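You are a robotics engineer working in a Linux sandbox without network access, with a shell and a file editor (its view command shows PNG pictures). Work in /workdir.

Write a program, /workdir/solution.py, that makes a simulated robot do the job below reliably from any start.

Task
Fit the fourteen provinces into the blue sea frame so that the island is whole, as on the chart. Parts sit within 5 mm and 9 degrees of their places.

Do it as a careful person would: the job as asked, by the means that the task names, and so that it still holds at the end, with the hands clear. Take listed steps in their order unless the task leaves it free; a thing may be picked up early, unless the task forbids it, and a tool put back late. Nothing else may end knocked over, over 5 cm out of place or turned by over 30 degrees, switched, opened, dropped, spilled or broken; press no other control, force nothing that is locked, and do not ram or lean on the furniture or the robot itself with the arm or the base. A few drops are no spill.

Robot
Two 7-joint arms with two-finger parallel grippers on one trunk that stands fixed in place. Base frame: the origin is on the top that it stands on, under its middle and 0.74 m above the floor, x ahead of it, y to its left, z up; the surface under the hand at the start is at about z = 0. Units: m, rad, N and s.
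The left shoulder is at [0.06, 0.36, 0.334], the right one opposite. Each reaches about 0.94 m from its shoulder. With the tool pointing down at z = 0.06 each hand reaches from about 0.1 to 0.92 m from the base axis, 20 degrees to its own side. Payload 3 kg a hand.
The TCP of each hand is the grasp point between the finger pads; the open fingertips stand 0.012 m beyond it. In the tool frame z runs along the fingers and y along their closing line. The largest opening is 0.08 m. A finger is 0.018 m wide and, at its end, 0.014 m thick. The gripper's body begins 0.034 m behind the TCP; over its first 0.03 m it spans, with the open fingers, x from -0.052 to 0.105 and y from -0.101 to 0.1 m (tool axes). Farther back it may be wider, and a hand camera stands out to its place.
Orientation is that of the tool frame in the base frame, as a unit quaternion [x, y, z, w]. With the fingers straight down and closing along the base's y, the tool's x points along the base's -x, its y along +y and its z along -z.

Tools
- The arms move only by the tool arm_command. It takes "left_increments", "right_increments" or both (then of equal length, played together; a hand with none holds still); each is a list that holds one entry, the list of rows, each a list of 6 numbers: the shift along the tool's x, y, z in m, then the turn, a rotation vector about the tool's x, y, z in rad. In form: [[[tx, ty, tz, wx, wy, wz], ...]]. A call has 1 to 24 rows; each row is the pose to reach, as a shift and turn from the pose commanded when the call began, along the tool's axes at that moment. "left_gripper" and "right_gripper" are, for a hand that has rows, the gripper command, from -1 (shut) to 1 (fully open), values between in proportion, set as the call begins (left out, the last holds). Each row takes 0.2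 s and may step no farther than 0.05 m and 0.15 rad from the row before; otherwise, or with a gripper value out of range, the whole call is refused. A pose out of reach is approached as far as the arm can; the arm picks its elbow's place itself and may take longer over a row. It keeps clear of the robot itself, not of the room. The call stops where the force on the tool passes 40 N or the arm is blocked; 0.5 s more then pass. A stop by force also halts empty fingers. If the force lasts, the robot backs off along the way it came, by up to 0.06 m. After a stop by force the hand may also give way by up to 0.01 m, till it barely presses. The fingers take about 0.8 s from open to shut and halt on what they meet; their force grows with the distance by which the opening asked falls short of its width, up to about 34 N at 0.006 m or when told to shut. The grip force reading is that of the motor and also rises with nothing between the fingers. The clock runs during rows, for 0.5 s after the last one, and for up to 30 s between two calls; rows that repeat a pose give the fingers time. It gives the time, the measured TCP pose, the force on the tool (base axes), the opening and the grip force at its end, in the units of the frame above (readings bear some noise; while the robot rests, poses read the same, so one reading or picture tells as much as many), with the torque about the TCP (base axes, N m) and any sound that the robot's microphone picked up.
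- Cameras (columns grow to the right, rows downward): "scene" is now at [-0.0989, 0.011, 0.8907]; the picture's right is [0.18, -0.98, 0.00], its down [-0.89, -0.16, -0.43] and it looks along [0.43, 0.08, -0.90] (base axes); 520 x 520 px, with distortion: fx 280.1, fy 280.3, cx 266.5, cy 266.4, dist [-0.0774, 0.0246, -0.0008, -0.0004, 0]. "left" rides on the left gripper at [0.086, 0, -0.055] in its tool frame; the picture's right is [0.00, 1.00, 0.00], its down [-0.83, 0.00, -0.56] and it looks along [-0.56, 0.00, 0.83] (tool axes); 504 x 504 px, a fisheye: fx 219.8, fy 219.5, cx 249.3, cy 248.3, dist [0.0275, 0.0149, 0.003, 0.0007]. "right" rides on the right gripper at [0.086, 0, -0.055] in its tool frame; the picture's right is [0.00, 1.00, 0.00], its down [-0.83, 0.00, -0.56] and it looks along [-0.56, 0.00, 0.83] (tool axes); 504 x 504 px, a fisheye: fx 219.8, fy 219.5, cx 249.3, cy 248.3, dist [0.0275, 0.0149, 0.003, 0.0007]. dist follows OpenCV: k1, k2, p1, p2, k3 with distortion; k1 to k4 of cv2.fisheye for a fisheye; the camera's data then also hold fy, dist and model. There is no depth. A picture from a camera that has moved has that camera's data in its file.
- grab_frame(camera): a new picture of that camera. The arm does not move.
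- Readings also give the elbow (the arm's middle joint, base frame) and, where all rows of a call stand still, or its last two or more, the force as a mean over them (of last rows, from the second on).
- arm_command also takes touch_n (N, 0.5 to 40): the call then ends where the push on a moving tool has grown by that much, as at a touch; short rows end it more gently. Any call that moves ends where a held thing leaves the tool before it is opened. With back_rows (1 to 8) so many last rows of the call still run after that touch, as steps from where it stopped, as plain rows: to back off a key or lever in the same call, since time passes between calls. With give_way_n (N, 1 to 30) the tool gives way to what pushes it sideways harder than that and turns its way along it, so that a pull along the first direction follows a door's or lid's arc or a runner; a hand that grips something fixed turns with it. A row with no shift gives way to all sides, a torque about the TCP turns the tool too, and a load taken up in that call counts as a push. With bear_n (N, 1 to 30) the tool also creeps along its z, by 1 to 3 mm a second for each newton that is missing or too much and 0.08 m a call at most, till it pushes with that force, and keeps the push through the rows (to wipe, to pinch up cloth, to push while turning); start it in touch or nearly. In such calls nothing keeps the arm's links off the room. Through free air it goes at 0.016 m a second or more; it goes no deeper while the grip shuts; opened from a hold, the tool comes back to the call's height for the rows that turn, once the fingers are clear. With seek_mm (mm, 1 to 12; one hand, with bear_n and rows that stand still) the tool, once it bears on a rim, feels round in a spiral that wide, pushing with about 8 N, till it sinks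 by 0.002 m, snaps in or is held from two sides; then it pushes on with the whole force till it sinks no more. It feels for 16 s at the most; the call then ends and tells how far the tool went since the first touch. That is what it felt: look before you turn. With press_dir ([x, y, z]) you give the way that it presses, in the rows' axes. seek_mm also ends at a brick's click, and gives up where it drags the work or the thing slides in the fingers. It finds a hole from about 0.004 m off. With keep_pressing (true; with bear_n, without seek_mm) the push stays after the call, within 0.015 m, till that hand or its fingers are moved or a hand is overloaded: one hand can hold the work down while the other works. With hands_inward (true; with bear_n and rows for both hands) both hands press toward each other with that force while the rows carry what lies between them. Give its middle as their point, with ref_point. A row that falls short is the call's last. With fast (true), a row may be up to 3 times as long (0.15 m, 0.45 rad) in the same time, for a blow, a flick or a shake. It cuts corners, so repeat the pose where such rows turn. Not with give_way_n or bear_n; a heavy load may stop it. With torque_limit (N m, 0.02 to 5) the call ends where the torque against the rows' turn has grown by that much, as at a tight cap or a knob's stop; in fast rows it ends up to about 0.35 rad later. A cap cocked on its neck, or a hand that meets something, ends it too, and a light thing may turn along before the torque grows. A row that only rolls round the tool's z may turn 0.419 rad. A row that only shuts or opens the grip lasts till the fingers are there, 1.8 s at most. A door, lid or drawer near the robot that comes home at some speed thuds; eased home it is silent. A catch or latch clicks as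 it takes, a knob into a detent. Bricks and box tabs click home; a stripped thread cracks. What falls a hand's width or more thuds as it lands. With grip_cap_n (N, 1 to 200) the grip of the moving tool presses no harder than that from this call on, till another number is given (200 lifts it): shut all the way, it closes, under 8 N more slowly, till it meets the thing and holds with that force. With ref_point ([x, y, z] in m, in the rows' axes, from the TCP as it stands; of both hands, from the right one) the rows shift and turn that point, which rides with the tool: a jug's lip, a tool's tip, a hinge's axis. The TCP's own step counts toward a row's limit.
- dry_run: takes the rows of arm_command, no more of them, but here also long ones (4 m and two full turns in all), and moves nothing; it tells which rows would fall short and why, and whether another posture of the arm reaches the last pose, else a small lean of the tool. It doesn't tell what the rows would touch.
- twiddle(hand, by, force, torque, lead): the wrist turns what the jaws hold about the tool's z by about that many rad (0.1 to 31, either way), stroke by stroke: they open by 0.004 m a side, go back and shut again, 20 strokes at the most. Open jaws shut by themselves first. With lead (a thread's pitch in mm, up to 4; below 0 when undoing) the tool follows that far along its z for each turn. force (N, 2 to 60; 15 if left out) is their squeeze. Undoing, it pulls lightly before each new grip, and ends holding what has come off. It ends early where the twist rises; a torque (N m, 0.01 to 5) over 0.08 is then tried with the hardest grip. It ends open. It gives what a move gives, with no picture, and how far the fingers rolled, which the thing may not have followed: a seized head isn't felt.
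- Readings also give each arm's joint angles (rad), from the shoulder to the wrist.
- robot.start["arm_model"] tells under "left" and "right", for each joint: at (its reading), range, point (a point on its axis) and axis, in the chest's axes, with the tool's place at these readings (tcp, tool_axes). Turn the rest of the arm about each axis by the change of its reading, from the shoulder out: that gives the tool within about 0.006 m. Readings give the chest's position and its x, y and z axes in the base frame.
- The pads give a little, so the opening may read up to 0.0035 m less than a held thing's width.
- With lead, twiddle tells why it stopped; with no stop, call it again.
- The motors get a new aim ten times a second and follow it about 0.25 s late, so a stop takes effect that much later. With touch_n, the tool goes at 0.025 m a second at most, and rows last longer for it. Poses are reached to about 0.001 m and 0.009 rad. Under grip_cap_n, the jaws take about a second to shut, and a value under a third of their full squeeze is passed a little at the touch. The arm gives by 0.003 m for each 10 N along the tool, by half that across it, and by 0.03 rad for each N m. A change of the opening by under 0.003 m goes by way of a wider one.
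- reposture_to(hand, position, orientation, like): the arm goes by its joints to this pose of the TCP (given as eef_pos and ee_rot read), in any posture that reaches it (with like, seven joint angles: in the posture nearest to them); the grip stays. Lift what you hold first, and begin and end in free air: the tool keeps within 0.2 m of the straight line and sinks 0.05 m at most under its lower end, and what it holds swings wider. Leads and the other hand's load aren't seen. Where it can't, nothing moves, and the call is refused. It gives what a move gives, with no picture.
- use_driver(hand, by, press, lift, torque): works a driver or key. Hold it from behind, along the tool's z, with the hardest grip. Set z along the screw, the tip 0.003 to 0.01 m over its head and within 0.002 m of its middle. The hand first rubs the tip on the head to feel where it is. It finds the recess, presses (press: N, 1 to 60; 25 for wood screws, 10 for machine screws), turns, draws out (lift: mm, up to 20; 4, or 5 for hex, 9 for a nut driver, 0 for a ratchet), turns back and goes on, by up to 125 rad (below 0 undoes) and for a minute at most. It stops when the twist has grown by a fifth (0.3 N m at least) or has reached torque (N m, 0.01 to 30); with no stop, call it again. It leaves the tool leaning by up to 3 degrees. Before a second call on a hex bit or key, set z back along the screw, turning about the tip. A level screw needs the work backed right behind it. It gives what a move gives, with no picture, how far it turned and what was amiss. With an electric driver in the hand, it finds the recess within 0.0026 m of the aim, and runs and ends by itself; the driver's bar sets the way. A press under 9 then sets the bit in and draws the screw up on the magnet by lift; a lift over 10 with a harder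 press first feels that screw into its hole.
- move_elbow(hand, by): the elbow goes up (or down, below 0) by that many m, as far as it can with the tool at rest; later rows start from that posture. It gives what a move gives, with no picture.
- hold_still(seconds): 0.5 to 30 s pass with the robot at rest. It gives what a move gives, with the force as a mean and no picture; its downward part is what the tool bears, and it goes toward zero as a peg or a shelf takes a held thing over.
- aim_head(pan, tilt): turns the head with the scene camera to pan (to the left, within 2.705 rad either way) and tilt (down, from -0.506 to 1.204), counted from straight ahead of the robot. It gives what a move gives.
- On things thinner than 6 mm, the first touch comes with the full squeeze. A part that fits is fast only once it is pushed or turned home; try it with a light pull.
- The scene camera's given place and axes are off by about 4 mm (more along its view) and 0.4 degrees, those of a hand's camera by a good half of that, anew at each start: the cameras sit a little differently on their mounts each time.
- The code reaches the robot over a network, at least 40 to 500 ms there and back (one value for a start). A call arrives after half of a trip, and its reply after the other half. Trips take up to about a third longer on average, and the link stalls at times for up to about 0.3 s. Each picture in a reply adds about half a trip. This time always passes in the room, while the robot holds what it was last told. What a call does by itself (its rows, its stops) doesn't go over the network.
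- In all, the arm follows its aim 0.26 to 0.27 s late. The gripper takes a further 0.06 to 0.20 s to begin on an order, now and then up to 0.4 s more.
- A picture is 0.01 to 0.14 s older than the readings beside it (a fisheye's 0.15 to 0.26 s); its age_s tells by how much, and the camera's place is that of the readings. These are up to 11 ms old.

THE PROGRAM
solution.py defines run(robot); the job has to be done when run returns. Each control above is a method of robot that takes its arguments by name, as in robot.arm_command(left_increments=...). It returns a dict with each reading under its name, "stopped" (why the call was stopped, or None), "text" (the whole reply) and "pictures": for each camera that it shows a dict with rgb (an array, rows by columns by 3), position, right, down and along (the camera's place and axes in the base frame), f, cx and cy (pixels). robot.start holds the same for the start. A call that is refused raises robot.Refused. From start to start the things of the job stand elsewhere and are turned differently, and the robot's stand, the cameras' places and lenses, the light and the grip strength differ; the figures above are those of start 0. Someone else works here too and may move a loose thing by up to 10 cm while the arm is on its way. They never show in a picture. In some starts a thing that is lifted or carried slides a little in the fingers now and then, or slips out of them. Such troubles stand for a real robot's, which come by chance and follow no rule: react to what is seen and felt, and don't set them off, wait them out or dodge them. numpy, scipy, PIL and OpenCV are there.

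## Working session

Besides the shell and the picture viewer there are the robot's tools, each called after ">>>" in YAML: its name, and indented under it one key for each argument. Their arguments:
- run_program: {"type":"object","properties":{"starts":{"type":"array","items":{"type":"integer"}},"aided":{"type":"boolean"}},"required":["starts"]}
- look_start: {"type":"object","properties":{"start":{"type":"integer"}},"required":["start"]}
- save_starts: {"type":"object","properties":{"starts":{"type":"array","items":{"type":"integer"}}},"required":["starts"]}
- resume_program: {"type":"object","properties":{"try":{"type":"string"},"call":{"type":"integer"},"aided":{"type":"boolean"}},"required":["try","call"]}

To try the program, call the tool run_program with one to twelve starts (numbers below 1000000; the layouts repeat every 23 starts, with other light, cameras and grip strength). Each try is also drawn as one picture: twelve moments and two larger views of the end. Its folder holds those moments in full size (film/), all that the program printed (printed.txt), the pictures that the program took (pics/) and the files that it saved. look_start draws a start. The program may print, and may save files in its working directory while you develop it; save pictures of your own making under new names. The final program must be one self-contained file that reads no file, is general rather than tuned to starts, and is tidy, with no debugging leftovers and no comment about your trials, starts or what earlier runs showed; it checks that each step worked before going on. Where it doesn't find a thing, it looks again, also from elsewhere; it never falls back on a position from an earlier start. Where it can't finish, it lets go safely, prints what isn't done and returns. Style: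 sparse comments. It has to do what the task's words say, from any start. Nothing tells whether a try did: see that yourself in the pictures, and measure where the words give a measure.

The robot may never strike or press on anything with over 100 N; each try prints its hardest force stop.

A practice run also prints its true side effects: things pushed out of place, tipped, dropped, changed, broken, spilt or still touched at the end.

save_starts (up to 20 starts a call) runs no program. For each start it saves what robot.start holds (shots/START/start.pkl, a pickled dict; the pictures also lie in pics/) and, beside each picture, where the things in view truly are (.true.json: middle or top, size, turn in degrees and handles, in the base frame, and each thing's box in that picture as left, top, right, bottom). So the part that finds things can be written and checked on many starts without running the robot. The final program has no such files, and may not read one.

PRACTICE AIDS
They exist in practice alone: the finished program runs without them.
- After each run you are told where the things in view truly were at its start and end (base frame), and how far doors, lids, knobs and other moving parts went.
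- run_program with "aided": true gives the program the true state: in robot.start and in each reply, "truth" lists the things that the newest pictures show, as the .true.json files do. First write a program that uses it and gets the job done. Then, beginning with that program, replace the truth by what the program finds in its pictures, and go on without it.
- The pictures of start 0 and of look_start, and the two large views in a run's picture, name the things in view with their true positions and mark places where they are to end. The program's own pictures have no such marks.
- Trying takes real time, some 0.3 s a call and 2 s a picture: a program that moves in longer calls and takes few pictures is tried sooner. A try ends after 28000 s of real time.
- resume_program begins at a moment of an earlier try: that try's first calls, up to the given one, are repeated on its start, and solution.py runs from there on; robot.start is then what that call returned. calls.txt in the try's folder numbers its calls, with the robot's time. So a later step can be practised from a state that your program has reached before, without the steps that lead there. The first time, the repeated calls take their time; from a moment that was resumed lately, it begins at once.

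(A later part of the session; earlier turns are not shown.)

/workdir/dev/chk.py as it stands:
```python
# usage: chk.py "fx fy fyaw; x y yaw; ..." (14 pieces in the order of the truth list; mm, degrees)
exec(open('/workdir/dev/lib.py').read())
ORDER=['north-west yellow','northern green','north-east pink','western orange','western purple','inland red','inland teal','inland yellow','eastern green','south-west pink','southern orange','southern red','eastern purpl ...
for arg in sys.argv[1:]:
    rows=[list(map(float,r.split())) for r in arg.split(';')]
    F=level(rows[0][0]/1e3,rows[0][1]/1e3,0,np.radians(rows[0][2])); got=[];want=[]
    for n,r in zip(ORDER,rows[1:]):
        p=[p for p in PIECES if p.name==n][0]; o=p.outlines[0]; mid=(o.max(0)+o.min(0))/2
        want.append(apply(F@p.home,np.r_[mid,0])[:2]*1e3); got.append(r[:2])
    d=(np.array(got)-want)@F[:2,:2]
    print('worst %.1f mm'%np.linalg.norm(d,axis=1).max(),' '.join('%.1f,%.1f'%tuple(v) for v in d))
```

>>> run_program:
  starts: [135,136,137,138,139,140,141,142,143,144,145,146]
  aided: false

```text
start 135: the program ran to its end; ended at 641 s after 477 calls; force stops 0; side effects: none; picture: runs/032_start135/film.png
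truly, at the start (base frame, m): blue sea frame middle [0.337, 0.04, 0.009], turned -90.0 degrees; yellow province piece middle [0.339, 0.228, 0.014], turned -178.0 degrees; green province piece middle [0.211, 0.241, 0.014], turned -155.0 degrees; pink province piece middle [0.523, -0.344, 0.014], turned -174.0 degrees; orange province piece middle [0.187, -0.105, 0.014], turned 90.0 degrees; purple province piece middle [0.507, 0.424, 0.014], turned -13.0 degrees; red province piece middle [0.173, 0.099, 0.014], turned -60.0 degrees; teal province piece middle [0.613, 0.337, 0.014], turned 85.0 degrees; yellow province piece middle [0.39, -0.355, 0.014], turned -172.0 degrees; green province piece middle [0.085, -0.136, 0.014], turned -178.0 degrees; pink province piece middle [0.233, 0.462, 0.014], turned 39.0 degrees; orange province piece middle [0.297, 0.353, 0.014], turned -29.0 degrees; red province piece middle [0.351, 0.524, 0.014], turned 93.0 degrees; purple province piece middle [0.382, -0.159, 0.014], turned -103.0 degrees; teal province piece middle [0.265, -0.199, 0.014], turned -55.0 degrees; island chart middle [0.624, -0.02, 0.133], turned -91.0 degrees
truly, at the end (base frame, m): blue sea frame middle [0.337, 0.04, 0.009], turned -90.0 degrees; yellow province piece middle [0.397, 0.085, 0.025], turned -92.0 degrees; green province piece middle [0.388, 0.032, 0.025], turned -90.0 degrees; pink province piece middle [0.397, -0.025, 0.025], turned -90.0 degrees; orange province piece middle [0.348, 0.129, 0.025], turned -92.0 degrees; purple province piece middle [0.314, 0.08, 0.025], turned -89.0 degrees; red province piece middle [0.355, 0.076, 0.025], turned -91.0 degrees; teal province piece middle [0.332, 0.029, 0.025], turned -89.0 degrees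; yellow province piece middle [0.356, 0.001, 0.025], turned -90.0 degrees; green province piece middle [0.357, -0.055, 0.025], turned -91.0 degrees; pink province piece middle [0.293, 0.132, 0.025], turned -90.0 degrees; orange province piece middle [0.278, 0.075, 0.025], turned -90.0 degrees; red province piece middle [0.28, 0.025, 0.025], turned -89.0 degrees; purple province piece middle [0.304, -0.018, 0.025], turned -91.0 degrees; teal province piece middle [0.301, -0.062, 0.025], turned -91.0 degrees
The south-east teal province needs another go: it is not where it was.
The south-west pink province needs another go: it is not in the fingers as it should be.

start 136: the program ran to its end; ended at 649 s after 482 calls; force stops 0; side effects: none; picture: runs/032_start136/film.png
truly, at the start (base frame, m): blue sea frame middle [0.366, 0.364, 0.009], turned -90.0 degrees; yellow province piece middle [0.221, 0.554, 0.014], turned 178.0 degrees; green province piece middle [0.19, 0.457, 0.014], turned -56.0 degrees; pink province piece middle [0.34, -0.005, 0.014], turned -135.0 degrees; orange province piece middle [0.183, 0.175, 0.014], turned -115.0 degrees; purple province piece middle [0.376, 0.588, 0.014], turned -26.0 degrees; red province piece middle [0.061, 0.675, 0.014], turned 27.0 degrees; teal province piece middle [0.437, 0.83, 0.014], turned -104.0 degrees; yellow province piece middle [0.35, 0.129, 0.014], turned -134.0 degrees; green province piece middle [0.149, 0.054, 0.014], turned -170.0 degrees; pink province piece middle [0.469, 0.561, 0.014], turned 92.0 degrees; orange province piece middle [0.22, 0.661, 0.014], turned -27.0 degrees; red province piece middle [0.1, 0.772, 0.014], turned -25.0 degrees; purple province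 piece middle [0.459, 0.156, 0.014], turned 161.0 degrees; teal province piece middle [0.203, 0.353, 0.014], turned -6.0 degrees; island chart middle [0.641, 0.325, 0.133], turned -92.0 degrees
truly, at the end (base frame, m): blue sea frame middle [0.428, 0.362, 0.009], turned -89.0 degrees; yellow province piece middle [0.487, 0.409, 0.025], turned -90.0 degrees; green province piece middle [0.479, 0.356, 0.025], turned -89.0 degrees; pink province piece middle [0.489, 0.298, 0.025], turned -90.0 degrees; orange province piece middle [0.437, 0.453, 0.025], turned -90.0 degrees; purple province piece middle [0.403, 0.401, 0.025], turned -89.0 degrees; red province piece middle [0.445, 0.4, 0.025], turned -89.0 degrees; teal province piece middle [0.423, 0.351, 0.025], turned -88.0 degrees; yellow province piece middle [0.447, 0.324, 0.025], turned -88.0 degrees; green province piece middle [0.449, 0.268, 0.025], turned -89.0 degrees; pink province piece middle [0.383, 0.453, 0.025], turned -89.0 degrees; orange province piece middle [0.368, 0.394, 0.025], turned -88.0 degrees; red province piece middle [0.371, 0.345, 0.025], turned -88.0 degrees; purple province piece middle [0.395, 0.304, 0.025], turned -89.0 degrees; teal province piece middle [0.394, 0.26, 0.025], turned -89.0 degrees

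start 137: the program ran to its end; ended at 634 s after 499 calls; force stops 0; side effects: none; picture: runs/032_start137/film.png
truly, at the start (base frame, m): blue sea frame middle [0.335, 0.028, 0.009], turned -101.0 degrees; yellow province piece middle [0.289, 0.35, 0.014], turned -178.0 degrees; green province piece middle [0.197, 0.295, 0.014], turned -106.0 degrees; pink province piece middle [0.284, -0.217, 0.014], turned 133.0 degrees; orange province piece middle [0.088, -0.11, 0.014], turned -11.0 degrees; purple province piece middle [0.068, 0.219, 0.014], turned 2.0 degrees; red province piece middle [0.471, 0.308, 0.014], turned 53.0 degrees; teal province piece middle [0.288, 0.242, 0.014], turned 1.0 degrees; yellow province piece middle [0.38, -0.361, 0.014], turned 133.0 degrees; green province piece middle [0.131, -0.231, 0.014], turned 86.0 degrees; pink province piece middle [0.435, 0.406, 0.014], turned -120.0 degrees; orange province piece middle [0.326, 0.516, 0.014], turned -164.0 degrees; red province piece middle [0.375, 0.311, 0.014], turned 57.0 degrees; purple province piece middle [0.409, -0.22, 0.014], turned -19.0 degrees; teal province piece middle [0.092, 0.135, 0.014], turned -75.0 degrees; island chart middle [0.591, 0.04, 0.133], turned -90.0 degrees
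truly, at the end (base frame, m): blue sea frame middle [0.335, 0.028, 0.009], turned -101.0 degrees; yellow province piece middle [0.403, 0.061, 0.025], turned -102.0 degrees; green province piece middle [0.384, 0.011, 0.025], turned -101.0 degrees; pink province piece middle [0.382, -0.047, 0.025], turned -102.0 degrees; orange province piece middle [0.363, 0.114, 0.025], turned -103.0 degrees; purple province piece middle [0.319, 0.072, 0.025], turned -102.0 degrees; red province piece middle [0.36, 0.061, 0.025], turned -102.0 degrees; teal province piece middle [0.327, 0.019, 0.025], turned -101.0 degrees; yellow province piece middle [0.346, -0.013, 0.025], turned -101.0 degrees; green province piece middle [0.336, -0.068, 0.025], turned -102.0 degrees; pink province piece middle [0.31, 0.127, 0.025], turned -102.0 degrees; orange province piece middle [0.283, 0.074, 0.025], turned -101.0 degrees; red province piece middle [0.276, 0.024, 0.025], turned -101.0 degrees; purple province piece middle [0.291, -0.021, 0.025], turned -101.0 degrees; teal province piece middle [0.281, -0.065, 0.025], turned -101.0 degrees
The western purple province needs another go: the right arm cannot get there: it found no way there; nothing moved.

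start 138: the program ran to its end; ended at 754 s after 452 calls; force stops 0; side effects: none; picture: runs/032_start138/film.png
truly, at the start (base frame, m): blue sea frame middle [0.337, 0.09, 0.009], turned -90.0 degrees; yellow province piece middle [0.228, 0.284, 0.014], turned -177.0 degrees; green province piece middle [0.518, 0.516, 0.014], turned -78.0 degrees; pink province piece middle [0.543, -0.209, 0.014], turned 102.0 degrees; orange province piece middle [0.116, 0.044, 0.014], turned -129.0 degrees; purple province piece middle [0.49, 0.114, 0.014], turned 157.0 degrees; red province piece middle [0.442, 0.288, 0.014], turned -69.0 degrees; teal province piece middle [0.572, 0.387, 0.014], turned -130.0 degrees; yellow province piece middle [0.15, -0.12, 0.014], turned -112.0 degrees; green province piece middle [0.236, -0.263, 0.014], turned -82.0 degrees; pink province piece middle [0.235, 0.429, 0.014], turned -116.0 degrees; orange province piece middle [0.49, 0.198, 0.014], turned 90.0 degrees; red province piece middle [0.112, 0.22, 0.014], turned 35.0 degrees; purple province piece middle [0.434, -0.268, 0.014], turned -47.0 degrees; teal province piece middle [0.286, -0.108, 0.014], turned 176.0 degrees; island chart middle [0.641, 0.09, 0.133], turned -90.0 degrees
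truly, at the end (base frame, m): blue sea frame middle [0.337, 0.09, 0.009], turned -90.0 degrees; yellow province piece middle [0.397, 0.136, 0.025], turned -91.0 degrees; green province piece middle [0.387, 0.082, 0.025], turned -91.0 degrees; pink province piece middle [0.396, 0.024, 0.025], turned -92.0 degrees; orange province piece middle [0.347, 0.18, 0.025], turned -90.0 degrees; purple province piece middle [0.313, 0.129, 0.025], turned -91.0 degrees; red province piece middle [0.355, 0.127, 0.025], turned -91.0 degrees; teal province piece middle [0.331, 0.079, 0.025], turned -90.0 degrees; yellow province piece middle [0.354, 0.051, 0.025], turned -91.0 degrees; green province piece middle [0.356, -0.004, 0.025], turned -90.0 degrees; pink province piece middle [0.294, 0.182, 0.025], turned -90.0 degrees; orange province piece middle [0.277, 0.123, 0.025], turned -90.0 degrees; red province piece middle [0.279, 0.074, 0.025], turned -90.0 degrees; purple province piece middle [0.303, 0.032, 0.025], turned -90.0 degrees; teal province piece middle [0.302, -0.012, 0.025], turned -90.0 degrees

start 139: the program ran to its end; ended at 637 s after 500 calls; force stops 0; side effects: none; picture: runs/032_start139/film.png
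truly, at the start (base frame, m): blue sea frame middle [0.287, 0.24, 0.009], turned -90.0 degrees; yellow province piece middle [0.26, 0.538, 0.014], turned -154.0 degrees; green province piece middle [0.157, 0.472, 0.014], turned -145.0 degrees; pink province piece middle [0.382, 0.012, 0.014], turned -50.0 degrees; orange province piece middle [0.474, -0.122, 0.014], turned -170.0 degrees; red province piece middle [0.241, 0.665, 0.014], turned -177.0 degrees; teal province piece middle [0.546, 0.552, 0.014], turned -37.0 degrees; yellow province piece middle [0.065, 0.186, 0.014], turned -166.0 degrees; green province piece middle [0.113, -0.056, 0.014], turned -45.0 degrees; pink province piece middle [0.386, 0.54, 0.014], turned 137.0 degrees; orange province piece middle [0.405, 0.635, 0.014], turned -9.0 degrees; red province piece middle [0.434, 0.443, 0.014], turned 83.0 degrees; purple province piece middle [0.445, 0.22, 0.014], turned 1.0 degrees; teal province piece middle [0.217, -0.025, 0.014], turned -52.0 degrees; island chart middle [0.591, 0.24, 0.133], turned -90.0 degrees
truly, at the end (base frame, m): blue sea frame middle [0.287, 0.24, 0.009], turned -90.0 degrees; yellow province piece middle [0.347, 0.285, 0.025], turned -91.0 degrees; green province piece middle [0.338, 0.232, 0.025], turned -90.0 degrees; pink province piece middle [0.347, 0.175, 0.025], turned -91.0 degrees; orange province piece middle [0.298, 0.329, 0.025], turned -91.0 degrees; purple province piece middle [0.263, 0.279, 0.025], turned -91.0 degrees; red province piece middle [0.305, 0.276, 0.025], turned -91.0 degrees; teal province piece middle [0.282, 0.229, 0.025], turned -89.0 degrees; yellow province piece middle [0.305, 0.201, 0.025], turned -91.0 degrees; green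 province piece middle [0.307, 0.145, 0.025], turned -91.0 degrees; pink province piece middle [0.244, 0.333, 0.025], turned -90.0 degrees; orange province piece middle [0.228, 0.273, 0.025], turned -90.0 degrees; red province piece middle [0.23, 0.224, 0.025], turned -90.0 degrees; purple province piece middle [0.253, 0.183, 0.025], turned -90.0 degrees; teal province piece middle [0.252, 0.138, 0.025], turned -90.0 degrees; round meadow layer middle [0.27, -0.782, 0.006], turned -92.0 degrees

start 140: the program ran to its end; ended at 564 s after 464 calls; force stops 0; side effects: none; picture: runs/032_start140/film.png
truly, at the start (base frame, m): blue sea frame middle [0.361, 0.129, 0.009], turned 1.0 degrees; yellow province piece middle [0.344, 0.379, 0.014], turned -166.0 degrees; green province piece middle [0.243, 0.326, 0.014], turned -28.0 degrees; pink province piece middle [0.489, -0.262, 0.014], turned 122.0 degrees; orange province piece middle [0.129, 0.017, 0.014], turned -17.0 degrees; purple province piece middle [0.35, 0.303, 0.014], turned 1.0 degrees; red province piece middle [0.517, 0.377, 0.014], turned 35.0 degrees; teal province piece middle [0.6, 0.501, 0.014], turned 8.0 degrees; yellow province piece middle [0.152, -0.231, 0.014], turned -148.0 degrees; green province piece middle [0.334, -0.176, 0.014], turned -89.0 degrees; pink province piece middle [0.381, 0.488, 0.014], turned 56.0 degrees; orange province piece middle [0.255, 0.535, 0.014], turned 63.0 degrees; red province piece middle [0.426, 0.29, 0.014], turned 5.0 degrees; purple province piece middle [0.445, -0.057, 0.014], turned -136.0 degrees; teal province piece middle [0.32, -0.045, 0.014], turned 13.0 degrees; island chart middle [0.649, 0.082, 0.133],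 turned -91.0 degrees
truly, at the end (base frame, m): blue sea frame middle [0.361, 0.13, 0.009], turned 1.0 degrees; yellow province piece middle [0.314, 0.188, 0.025], turned 0.0 degrees; green province piece middle [0.368, 0.18, 0.025], turned 0.0 degrees; pink province piece middle [0.425, 0.189, 0.025], turned 0.0 degrees; orange province piece middle [0.271, 0.139, 0.025], turned 0.0 degrees; purple province piece middle [0.321, 0.104, 0.025], turned 0.0 degrees; red province piece middle [0.323, 0.147, 0.025], turned 0.0 degrees; teal province piece middle [0.371, 0.123, 0.025], turned 1.0 degrees; yellow province piece middle [0.399, 0.148, 0.025], turned 1.0 degrees; green province piece middle [0.455, 0.151, 0.025], turned 1.0 degrees; pink province piece middle [0.269, 0.085, 0.025], turned 1.0 degrees; orange province piece middle [0.328, 0.069, 0.025], turned 1.0 degrees; red province piece middle [0.378, 0.072, 0.025], turned 1.0 degrees; purple province piece middle [0.419, 0.097, 0.025], turned 1.0 degrees; teal province piece middle [0.463, 0.096, 0.025], turned 1.0 degrees
The eastern green province needs another go: it is not where it was.

start 141: the program ran to its end; ended at 866 s after 500 calls; force stops 0; side effects: none; picture: runs/032_start141/film.png
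truly, at the start (base frame, m): blue sea frame middle [0.33, -0.106, 0.009], turned -89.0 degrees; yellow province piece middle [0.281, 0.112, 0.014], turned -177.0 degrees; green province piece middle [0.443, 0.1, 0.014], turned 107.0 degrees; pink province piece middle [0.45, -0.516, 0.014], turned 84.0 degrees; orange province piece middle [0.295, -0.327, 0.014], turned 167.0 degrees; purple province piece middle [0.592, 0.273, 0.014], turned -166.0 degrees; red province piece middle [0.229, 0.309, 0.014], turned 180.0 degrees; teal province piece middle [0.627, 0.161, 0.014], turned -113.0 degrees; yellow province piece middle [0.116, -0.129, 0.014], turned -126.0 degrees; green province piece middle [0.365, -0.422, 0.014], turned -77.0 degrees; pink province piece middle [0.218, 0.207, 0.014], turned 146.0 degrees; orange province piece middle [0.385, 0.367, 0.014], turned -101.0 degrees; red province piece middle [0.424, 0.209, 0.014], turned 166.0 degrees; purple province piece middle [0.482, -0.335, 0.014], turned -81.0 degrees; teal province piece middle [0.268, -0.424, 0.014], turned -116.0 degrees; island chart middle [0.641, -0.11, 0.133], turned -90.0 degrees
truly, at the end (base frame, m): blue sea frame middle [0.33, -0.106, 0.009], turned -89.0 degrees; yellow province piece middle [0.389, -0.06, 0.025], turned -91.0 degrees; green province piece middle [0.38, -0.113, 0.025], turned -91.0 degrees; pink province piece middle [0.39, -0.171, 0.025], turned -92.0 degrees; orange province piece middle [0.339, -0.016, 0.025], turned -91.0 degrees; purple province piece middle [0.304, -0.066, 0.025], turned -90.0 degrees; red province piece middle [0.347, -0.069, 0.025], turned -91.0 degrees; teal province piece middle [0.323, -0.117, 0.025], turned -89.0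 degrees; yellow province piece middle [0.348, -0.144, 0.025], turned -89.0 degrees; green province piece middle [0.351, -0.2, 0.025], turned -89.0 degrees; pink province piece middle [0.286, -0.014, 0.025], turned -89.0 degrees; orange province piece middle [0.27, -0.074, 0.025], turned -89.0 degrees; red province piece middle [0.273, -0.123, 0.025], turned -89.0 degrees; purple province piece middle [0.297, -0.164, 0.025], turned -89.0 degrees; teal province piece middle [0.296, -0.208, 0.025], turned -89.0 degrees; round sand layer middle [0.244, -0.696, 0.006], turned -86.0 degrees
The inland teal province needs another go: the left arm has no room.
The western orange province needs another go: it is not where it was.

start 142: the program ran to its end; ended at 584 s after 471 calls; force stops 0; side effects: none; picture: runs/032_start142/film.png
truly, at the start (base frame, m): blue sea frame middle [0.337, 0.49, 0.009], turned -90.0 degrees; yellow province piece middle [0.362, 0.794, 0.014], turned 166.0 degrees; green province piece middle [0.258, 0.758, 0.014], turned -87.0 degrees; pink province piece middle [0.485, 0.284, 0.014], turned 74.0 degrees; orange province piece middle [0.207, 0.287, 0.014], turned 124.0 degrees; purple province piece middle [0.479, 0.699, 0.014], turned -36.0 degrees; red province piece middle [0.082, 0.594, 0.014], turned 118.0 degrees; teal province piece middle [0.379, 0.687, 0.014], turned -14.0 degrees; yellow province piece middle [0.401, 0.177, 0.014], turned -121.0 degrees; green province piece middle [0.16, 0.186, 0.014], turned 24.0 degrees; pink province piece middle [0.545, 0.79, 0.014], turned -7.0 degrees; orange province piece middle [0.464, 0.913, 0.014], turned 88.0 degrees; red province piece middle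 [0.163, 0.761, 0.014], turned 161.0 degrees; purple province piece middle [0.533, 0.159, 0.014], turned 157.0 degrees; teal province piece middle [0.488, 0.45, 0.014], turned -160.0 degrees; lighthouse lantern middle [0.408, -0.036, 0.011], turned -180.0 degrees
truly, at the end (base frame, m): blue sea frame middle [0.337, 0.49, 0.009], turned -90.0 degrees; yellow province piece middle [0.397, 0.536, 0.025], turned -90.0 degrees; green province piece middle [0.388, 0.482, 0.025], turned -91.0 degrees; pink province piece middle [0.397, 0.425, 0.025], turned -91.0 degrees; orange province piece middle [0.348, 0.58, 0.025], turned -91.0 degrees; purple province piece middle [0.314, 0.529, 0.025], turned -91.0 degrees; red province piece middle [0.355, 0.527, 0.025], turned -90.0 degrees; teal province piece middle [0.332, 0.478, 0.025], turned -90.0 degrees; yellow province piece middle [0.355, 0.451, 0.025], turned -90.0 degrees; green province piece middle [0.357, 0.396, 0.025], turned -90.0 degrees; pink province piece middle [0.294, 0.583, 0.025], turned -90.0 degrees; orange province piece middle [0.278, 0.523, 0.025], turned -90.0 degrees; red province piece middle [0.28, 0.473, 0.025], turned -90.0 degrees; purple province piece middle [0.304, 0.432, 0.025], turned -90.0 degrees; teal province piece middle [0.303, 0.388, 0.025], turned -90.0 degrees

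start 143: the program ran to its end; ended at 594 s after 456 calls; force stops 0; side effects: none; picture: runs/032_start143/film.png
truly, at the start (base frame, m): blue sea frame middle [0.296, -0.032, 0.009], turned -5.0 degrees; yellow province piece middle [0.332, 0.265, 0.014], turned 178.0 degrees; green province piece middle [0.447, 0.315, 0.014], turned 135.0 degrees; pink province piece middle [0.498, -0.395, 0.014], turned -157.0 degrees; orange province piece middle [0.254, -0.205, 0.014], turned 157.0 degrees; purple province piece middle [0.441, 0.225, 0.014], turned 2.0 degrees; red province piece middle [0.242, 0.219, 0.014], turned 99.0 degrees; teal province piece middle [0.495, 0.05, 0.014], turned 174.0 degrees; yellow province piece middle [0.23, -0.405, 0.014], turned 41.0 degrees; green province piece middle [0.353, -0.349, 0.014], turned -179.0 degrees; pink province piece middle [0.459, 0.137, 0.014], turned -84.0 degrees; orange province piece middle [0.087, 0.068, 0.014], turned -77.0 degrees; red province piece middle [0.363, 0.134, 0.014], turned 174.0 degrees; purple province piece middle [0.47, -0.208, 0.014], turned -57.0 degrees; teal province piece middle [0.141, -0.219, 0.014], turned -18.0 degrees; island chart middle [0.646, -0.051, 0.133], turned -91.0 degrees
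truly, at the end (base frame, m): blue sea frame middle [0.296, -0.032, 0.009], turned -5.0 degrees; yellow province piece middle [0.255, 0.031, 0.025], turned -6.0 degrees; green province piece middle [0.307, 0.018, 0.025], turned -5.0 degrees; pink province piece middle [0.366, 0.021, 0.025], turned -6.0 degrees; orange province piece middle [0.207, -0.014, 0.025], turned -5.0 degrees; purple province piece middle [0.255, -0.053, 0.025], turned -6.0 degrees; red province piece middle [0.26, -0.011, 0.025], turned -6.0 degrees; teal province piece middle [0.306, -0.039, 0.025], turned -5.0 degrees; yellow province piece middle [0.337, -0.017, 0.025], turned -5.0 degrees; green province piece middle [0.392, -0.02, 0.025], turned -5.0 degrees; pink province piece middle [0.2, -0.067, 0.025], turned -5.0 degrees; orange province piece middle [0.258, -0.089, 0.025], turned -5.0 degrees; red province piece middle [0.308, -0.09, 0.025], turned -4.0 degrees; purple province piece middle [0.351, -0.071, 0.025], turned -5.0 degrees; teal province piece middle [0.395, -0.076, 0.025], turned -5.0 degrees

start 144: the program ran to its end; ended at 925 s after 592 calls; force stops 0; side effects: none; picture: runs/032_start144/film.png
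truly, at the start (base frame, m): blue sea frame middle [0.332, 0.021, 0.009], turned -91.0 degrees; yellow province piece middle [0.372, 0.259, 0.014], turned 180.0 degrees; green province piece middle [0.12, 0.234, 0.014], turned 1.0 degrees; pink province piece middle [0.441, -0.166, 0.014], turned 0.0 degrees; orange province piece middle [0.417, -0.245, 0.014], turned 172.0 degrees; purple province piece middle [0.49, 0.034, 0.014], turned 70.0 degrees; red province piece middle [0.46, 0.498, 0.014], turned -150.0 degrees; teal province piece middle [0.501, 0.352, 0.014], turned 24.0 degrees; yellow province piece middle [0.16, -0.044, 0.014], turned -154.0 degrees; green province piece middle [0.07, -0.223, 0.014], turned 160.0 degrees; pink province piece middle [0.265, 0.513, 0.014], turned 15.0 degrees; orange province piece middle [0.206, 0.229, 0.014], turned 135.0 degrees; red province piece middle [0.471, 0.247, 0.014], turned 15.0 degrees; purple province piece middle [0.558, -0.235, 0.014], turned 7.0 degrees; teal province piece middle [0.266, -0.321, 0.014], turned 126.0 degrees; island chart middle [0.641, 0.04, 0.133], turned -90.0 degrees
truly, at the end (base frame, m): blue sea frame middle [0.332, 0.021, 0.009], turned -91.0 degrees; yellow province piece middle [0.393, 0.066, 0.025], turned -92.0 degrees; green province piece middle [0.382, 0.013, 0.025], turned -91.0 degrees; pink province piece middle [0.39, -0.045, 0.025], turned -92.0 degrees; orange province piece middle [0.344, 0.111, 0.025], turned -92.0 degrees; purple province piece middle [0.308, 0.062, 0.025], turned -91.0 degrees; red province piece middle [0.351, 0.059, 0.025], turned -92.0 degrees; teal province piece middle [0.326, 0.011, 0.025], turned -90.0 degrees; yellow province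 piece middle [0.35, -0.018, 0.025], turned -91.0 degrees; green province piece middle [0.351, -0.073, 0.025], turned -91.0 degrees; pink province piece middle [0.29, 0.114, 0.025], turned -91.0 degrees; orange province piece middle [0.273, 0.057, 0.025], turned -91.0 degrees; red province piece middle [0.274, 0.007, 0.025], turned -91.0 degrees; purple province piece middle [0.298, -0.035, 0.025], turned -91.0 degrees; teal province piece middle [0.296, -0.08, 0.025], turned -90.0 degrees
The north-west yellow province needs another go: the right arm did not arrive: stopped (right hand): the held thing left the tool; the commanded pose is now the measured one.

start 145: the program ran to its end; ended at 619 s after 518 calls; force stops 0; side effects: none; picture: runs/032_start145/film.png
truly, at the start (base frame, m): blue sea frame middle [0.337, 0.39, 0.009], turned -90.0 degrees; yellow province piece middle [0.341, 0.68, 0.014], turned -157.0 degrees; green province piece middle [0.145, 0.572, 0.014], turned -61.0 degrees; pink province piece middle [0.623, 0.119, 0.014], turned 81.0 degrees; orange province piece middle [0.174, 0.442, 0.014], turned 49.0 degrees; purple province piece middle [0.476, 0.647, 0.014], turned -9.0 degrees; red province piece middle [0.27, 0.8, 0.014], turned 57.0 degrees; teal province piece middle [0.491, 0.395, 0.014], turned -12.0 degrees; yellow province piece middle [0.287, 0.127, 0.014], turned -119.0 degrees; green province piece middle [0.175, 0.065, 0.014], turned -169.0 degrees; pink province piece middle [0.488, 0.544, 0.014], turned 98.0 degrees; orange province piece middle [0.371, 0.824, 0.014], turned -156.0 degrees; red province piece middle [0.385, 0.592, 0.014], turned -128.0 degrees; purple province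 piece middle [0.434, 0.154, 0.014], turned 5.0 degrees; teal province piece middle [0.095, 0.233, 0.014], turned 34.0 degrees; lighthouse lantern middle [0.408, -0.136, 0.011], turned 180.0 degrees
truly, at the end (base frame, m): blue sea frame middle [0.344, 0.36, 0.009], turned -88.0 degrees; yellow province piece middle [0.402, 0.407, 0.025], turned -89.0 degrees; green province piece middle [0.394, 0.354, 0.025], turned -89.0 degrees; pink province piece middle [0.405, 0.297, 0.025], turned -90.0 degrees; orange province piece middle [0.351, 0.45, 0.025], turned -90.0 degrees; purple province piece middle [0.317, 0.399, 0.025], turned -88.0 degrees; red province piece middle [0.36, 0.397, 0.025], turned -89.0 degrees; teal province piece middle [0.338, 0.349, 0.025], turned -88.0 degrees; yellow province piece middle [0.362, 0.322, 0.025], turned -88.0 degrees; green province piece middle [0.366, 0.266, 0.025], turned -88.0 degrees; pink province piece middle [0.297, 0.451, 0.025], turned -88.0 degrees; orange province piece middle [0.283, 0.391, 0.025], turned -88.0 degrees; red province piece middle [0.287, 0.342, 0.025], turned -88.0 degrees; purple province piece middle [0.312, 0.301, 0.025], turned -88.0 degrees; teal province piece middle [0.311, 0.257, 0.025], turned -88.0 degrees
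The southern orange province needs another go: it stayed behind.

start 146: the program ran to its end; ended at 843 s after 519 calls; force stops 0; side effects: none; picture: runs/032_start146/film.png
truly, at the start (base frame, m): blue sea frame middle [0.371, -0.045, 0.009], turned -80.0 degrees; yellow province piece middle [0.352, 0.311, 0.014], turned -152.0 degrees; green province piece middle [0.181, 0.009, 0.014], turned -78.0 degrees; pink province piece middle [0.491, -0.379, 0.014], turned 62.0 degrees; orange province piece middle [0.369, -0.411, 0.014], turned 178.0 degrees; purple province piece middle [0.291, 0.412, 0.014], turned 55.0 degrees; red province piece middle [0.543, 0.335, 0.014], turned 15.0 degrees; teal province piece middle [0.431, 0.169, 0.014], turned -96.0 degrees; yellow province piece middle [0.434, -0.284, 0.014], turned -171.0 degrees; green province piece middle [0.144, -0.177, 0.014], turned 43.0 degrees; pink province piece middle [0.677, 0.291, 0.014], turned 86.0 degrees; orange province piece middle [0.445, 0.4, 0.014], turned -155.0 degrees; red province piece middle [0.441, 0.28, 0.014], turned 0.0 degrees; purple province piece middle [0.2, -0.364, 0.014], turned 45.0 degrees; teal province piece middle [0.218, -0.266, 0.014], turned -99.0 degrees; island chart middle [0.612, -0.061, 0.133], turned -90.0 degrees
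truly, at the end (base frame, m): blue sea frame middle [0.371, -0.045, 0.009], turned -80.0 degrees; yellow province piece middle [0.421, 0.01, 0.025], turned -81.0 degrees; green province piece middle [0.422, -0.043, 0.025], turned -80.0 degrees; pink province piece middle [0.441, -0.098, 0.025], turned -80.0 degrees; orange province piece middle [0.365, 0.046, 0.025], turned -80.0 degrees; purple province piece middle [0.34, -0.01, 0.025], turned -80.0 degrees; red province piece middle [0.382, -0.005, 0.025], turned -81.0 degrees; teal province piece middle [0.367, -0.057, 0.025], turned -79.0 degrees; yellow province piece middle [0.395, -0.08, 0.025], turned -79.0 degrees; green province piece middle [0.408, -0.134, 0.025], turned -79.0 degrees; pink province piece middle [0.312, 0.038, 0.025], turned -80.0 degrees; orange province piece middle [0.306, -0.023, 0.025], turned -79.0 degrees; red province piece middle [0.317, -0.071, 0.025], turned -79.0 degrees; purple province piece middle [0.348, -0.108, 0.025], turned -80.0 degrees; teal province piece middle [0.355, -0.152, 0.025], turned -79.0 degrees
```

```bash
cd /workdir; ls runs/032_start135; python3 dev/chk.py \
"337 40 -90;397 85;388 32;397 -25;348 129;314 80;355 76;332 29;356 1;357 -55;293 132;278 75;280 25;304 -18;301 -62" \
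"428 362 -89;487 409;479 356;489 298;437 453;403 401;445 400;423 351;447 324;449 268;383 453;368 394;371 345;395 304;394 260" \
"335 28 -101;403 61;384 11;382 -47;363 114;319 72;360 61;327 19;346 -13;336 -68;310 127;283 74;276 24;291 -21;281 -65" \
"337 90 -90;397 136;387 82;396 24;347 180;313 129;355 127;331 79;354 51;356 -4;294 182;277 123;279 74;303 32;302 -12" \
"287 240 -90;347 285;338 232;347 175;298 329;263 279;305 276;282 229;305 201;307 145;244 333;228 273;230 224;253 183;252 138" \
"361 130 1;314 188;368 180;425 189;271 139;321 104;323 147;371 123;399 148;455 151;269 85;328 69;378 72;419 97;463 96" \
"330 -106 -89;389 -60;380 -113;390 -171;339 -16;304 -66;347 -69;323 -117;348 -144;351 -200;286 -14;270 -74;273 -123;297 -164;296 -208" \
"337 490 -90;397 536;388 482;397 425;348 580;314 529;355 527;332 478;355 451;357 396;294 583;278 523;280 473;304 432;303 388" \
"296 -32 -5;255 31;307 18;366 21;207 -14;255 -53;260 -11;306 -39;337 -17;392 -20;200 -67;258 -89;308 -90;351 -71;395 -76" \
"332 21 -91;393 66;382 13;390 -45;344 111;308 62;351 59;326 11;350 -18;351 -73;290 114;273 57;274 7;298 -35;296 -80" \
"344 360 -88;402 407;394 354;405 297;351 450;317 399;360 397;338 349;362 322;366 266;297 451;283 391;287 342;312 301;311 257" \
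"371 -45 -80;421 10;422 -43;441 -98;365 46;340 -10;382 -5;367 -57;395 -80;408 -134;312 38;306 -23;317 -71;348 -108;355 -152" | cut -c1-14
```

```text
calls.txt
film
film.png
pics
printed.txt
solution.py
worst 3.0 mm 1
worst 2.1 mm 0
worst 2.5 mm 0
worst 2.5 mm 0
worst 3.0 mm 1
worst 2.1 mm 0
worst 2.1 mm 1
worst 2.8 mm 0
worst 2.5 mm -
worst 1.8 mm 0
worst 2.1 mm 1
worst 1.7 mm 0
```

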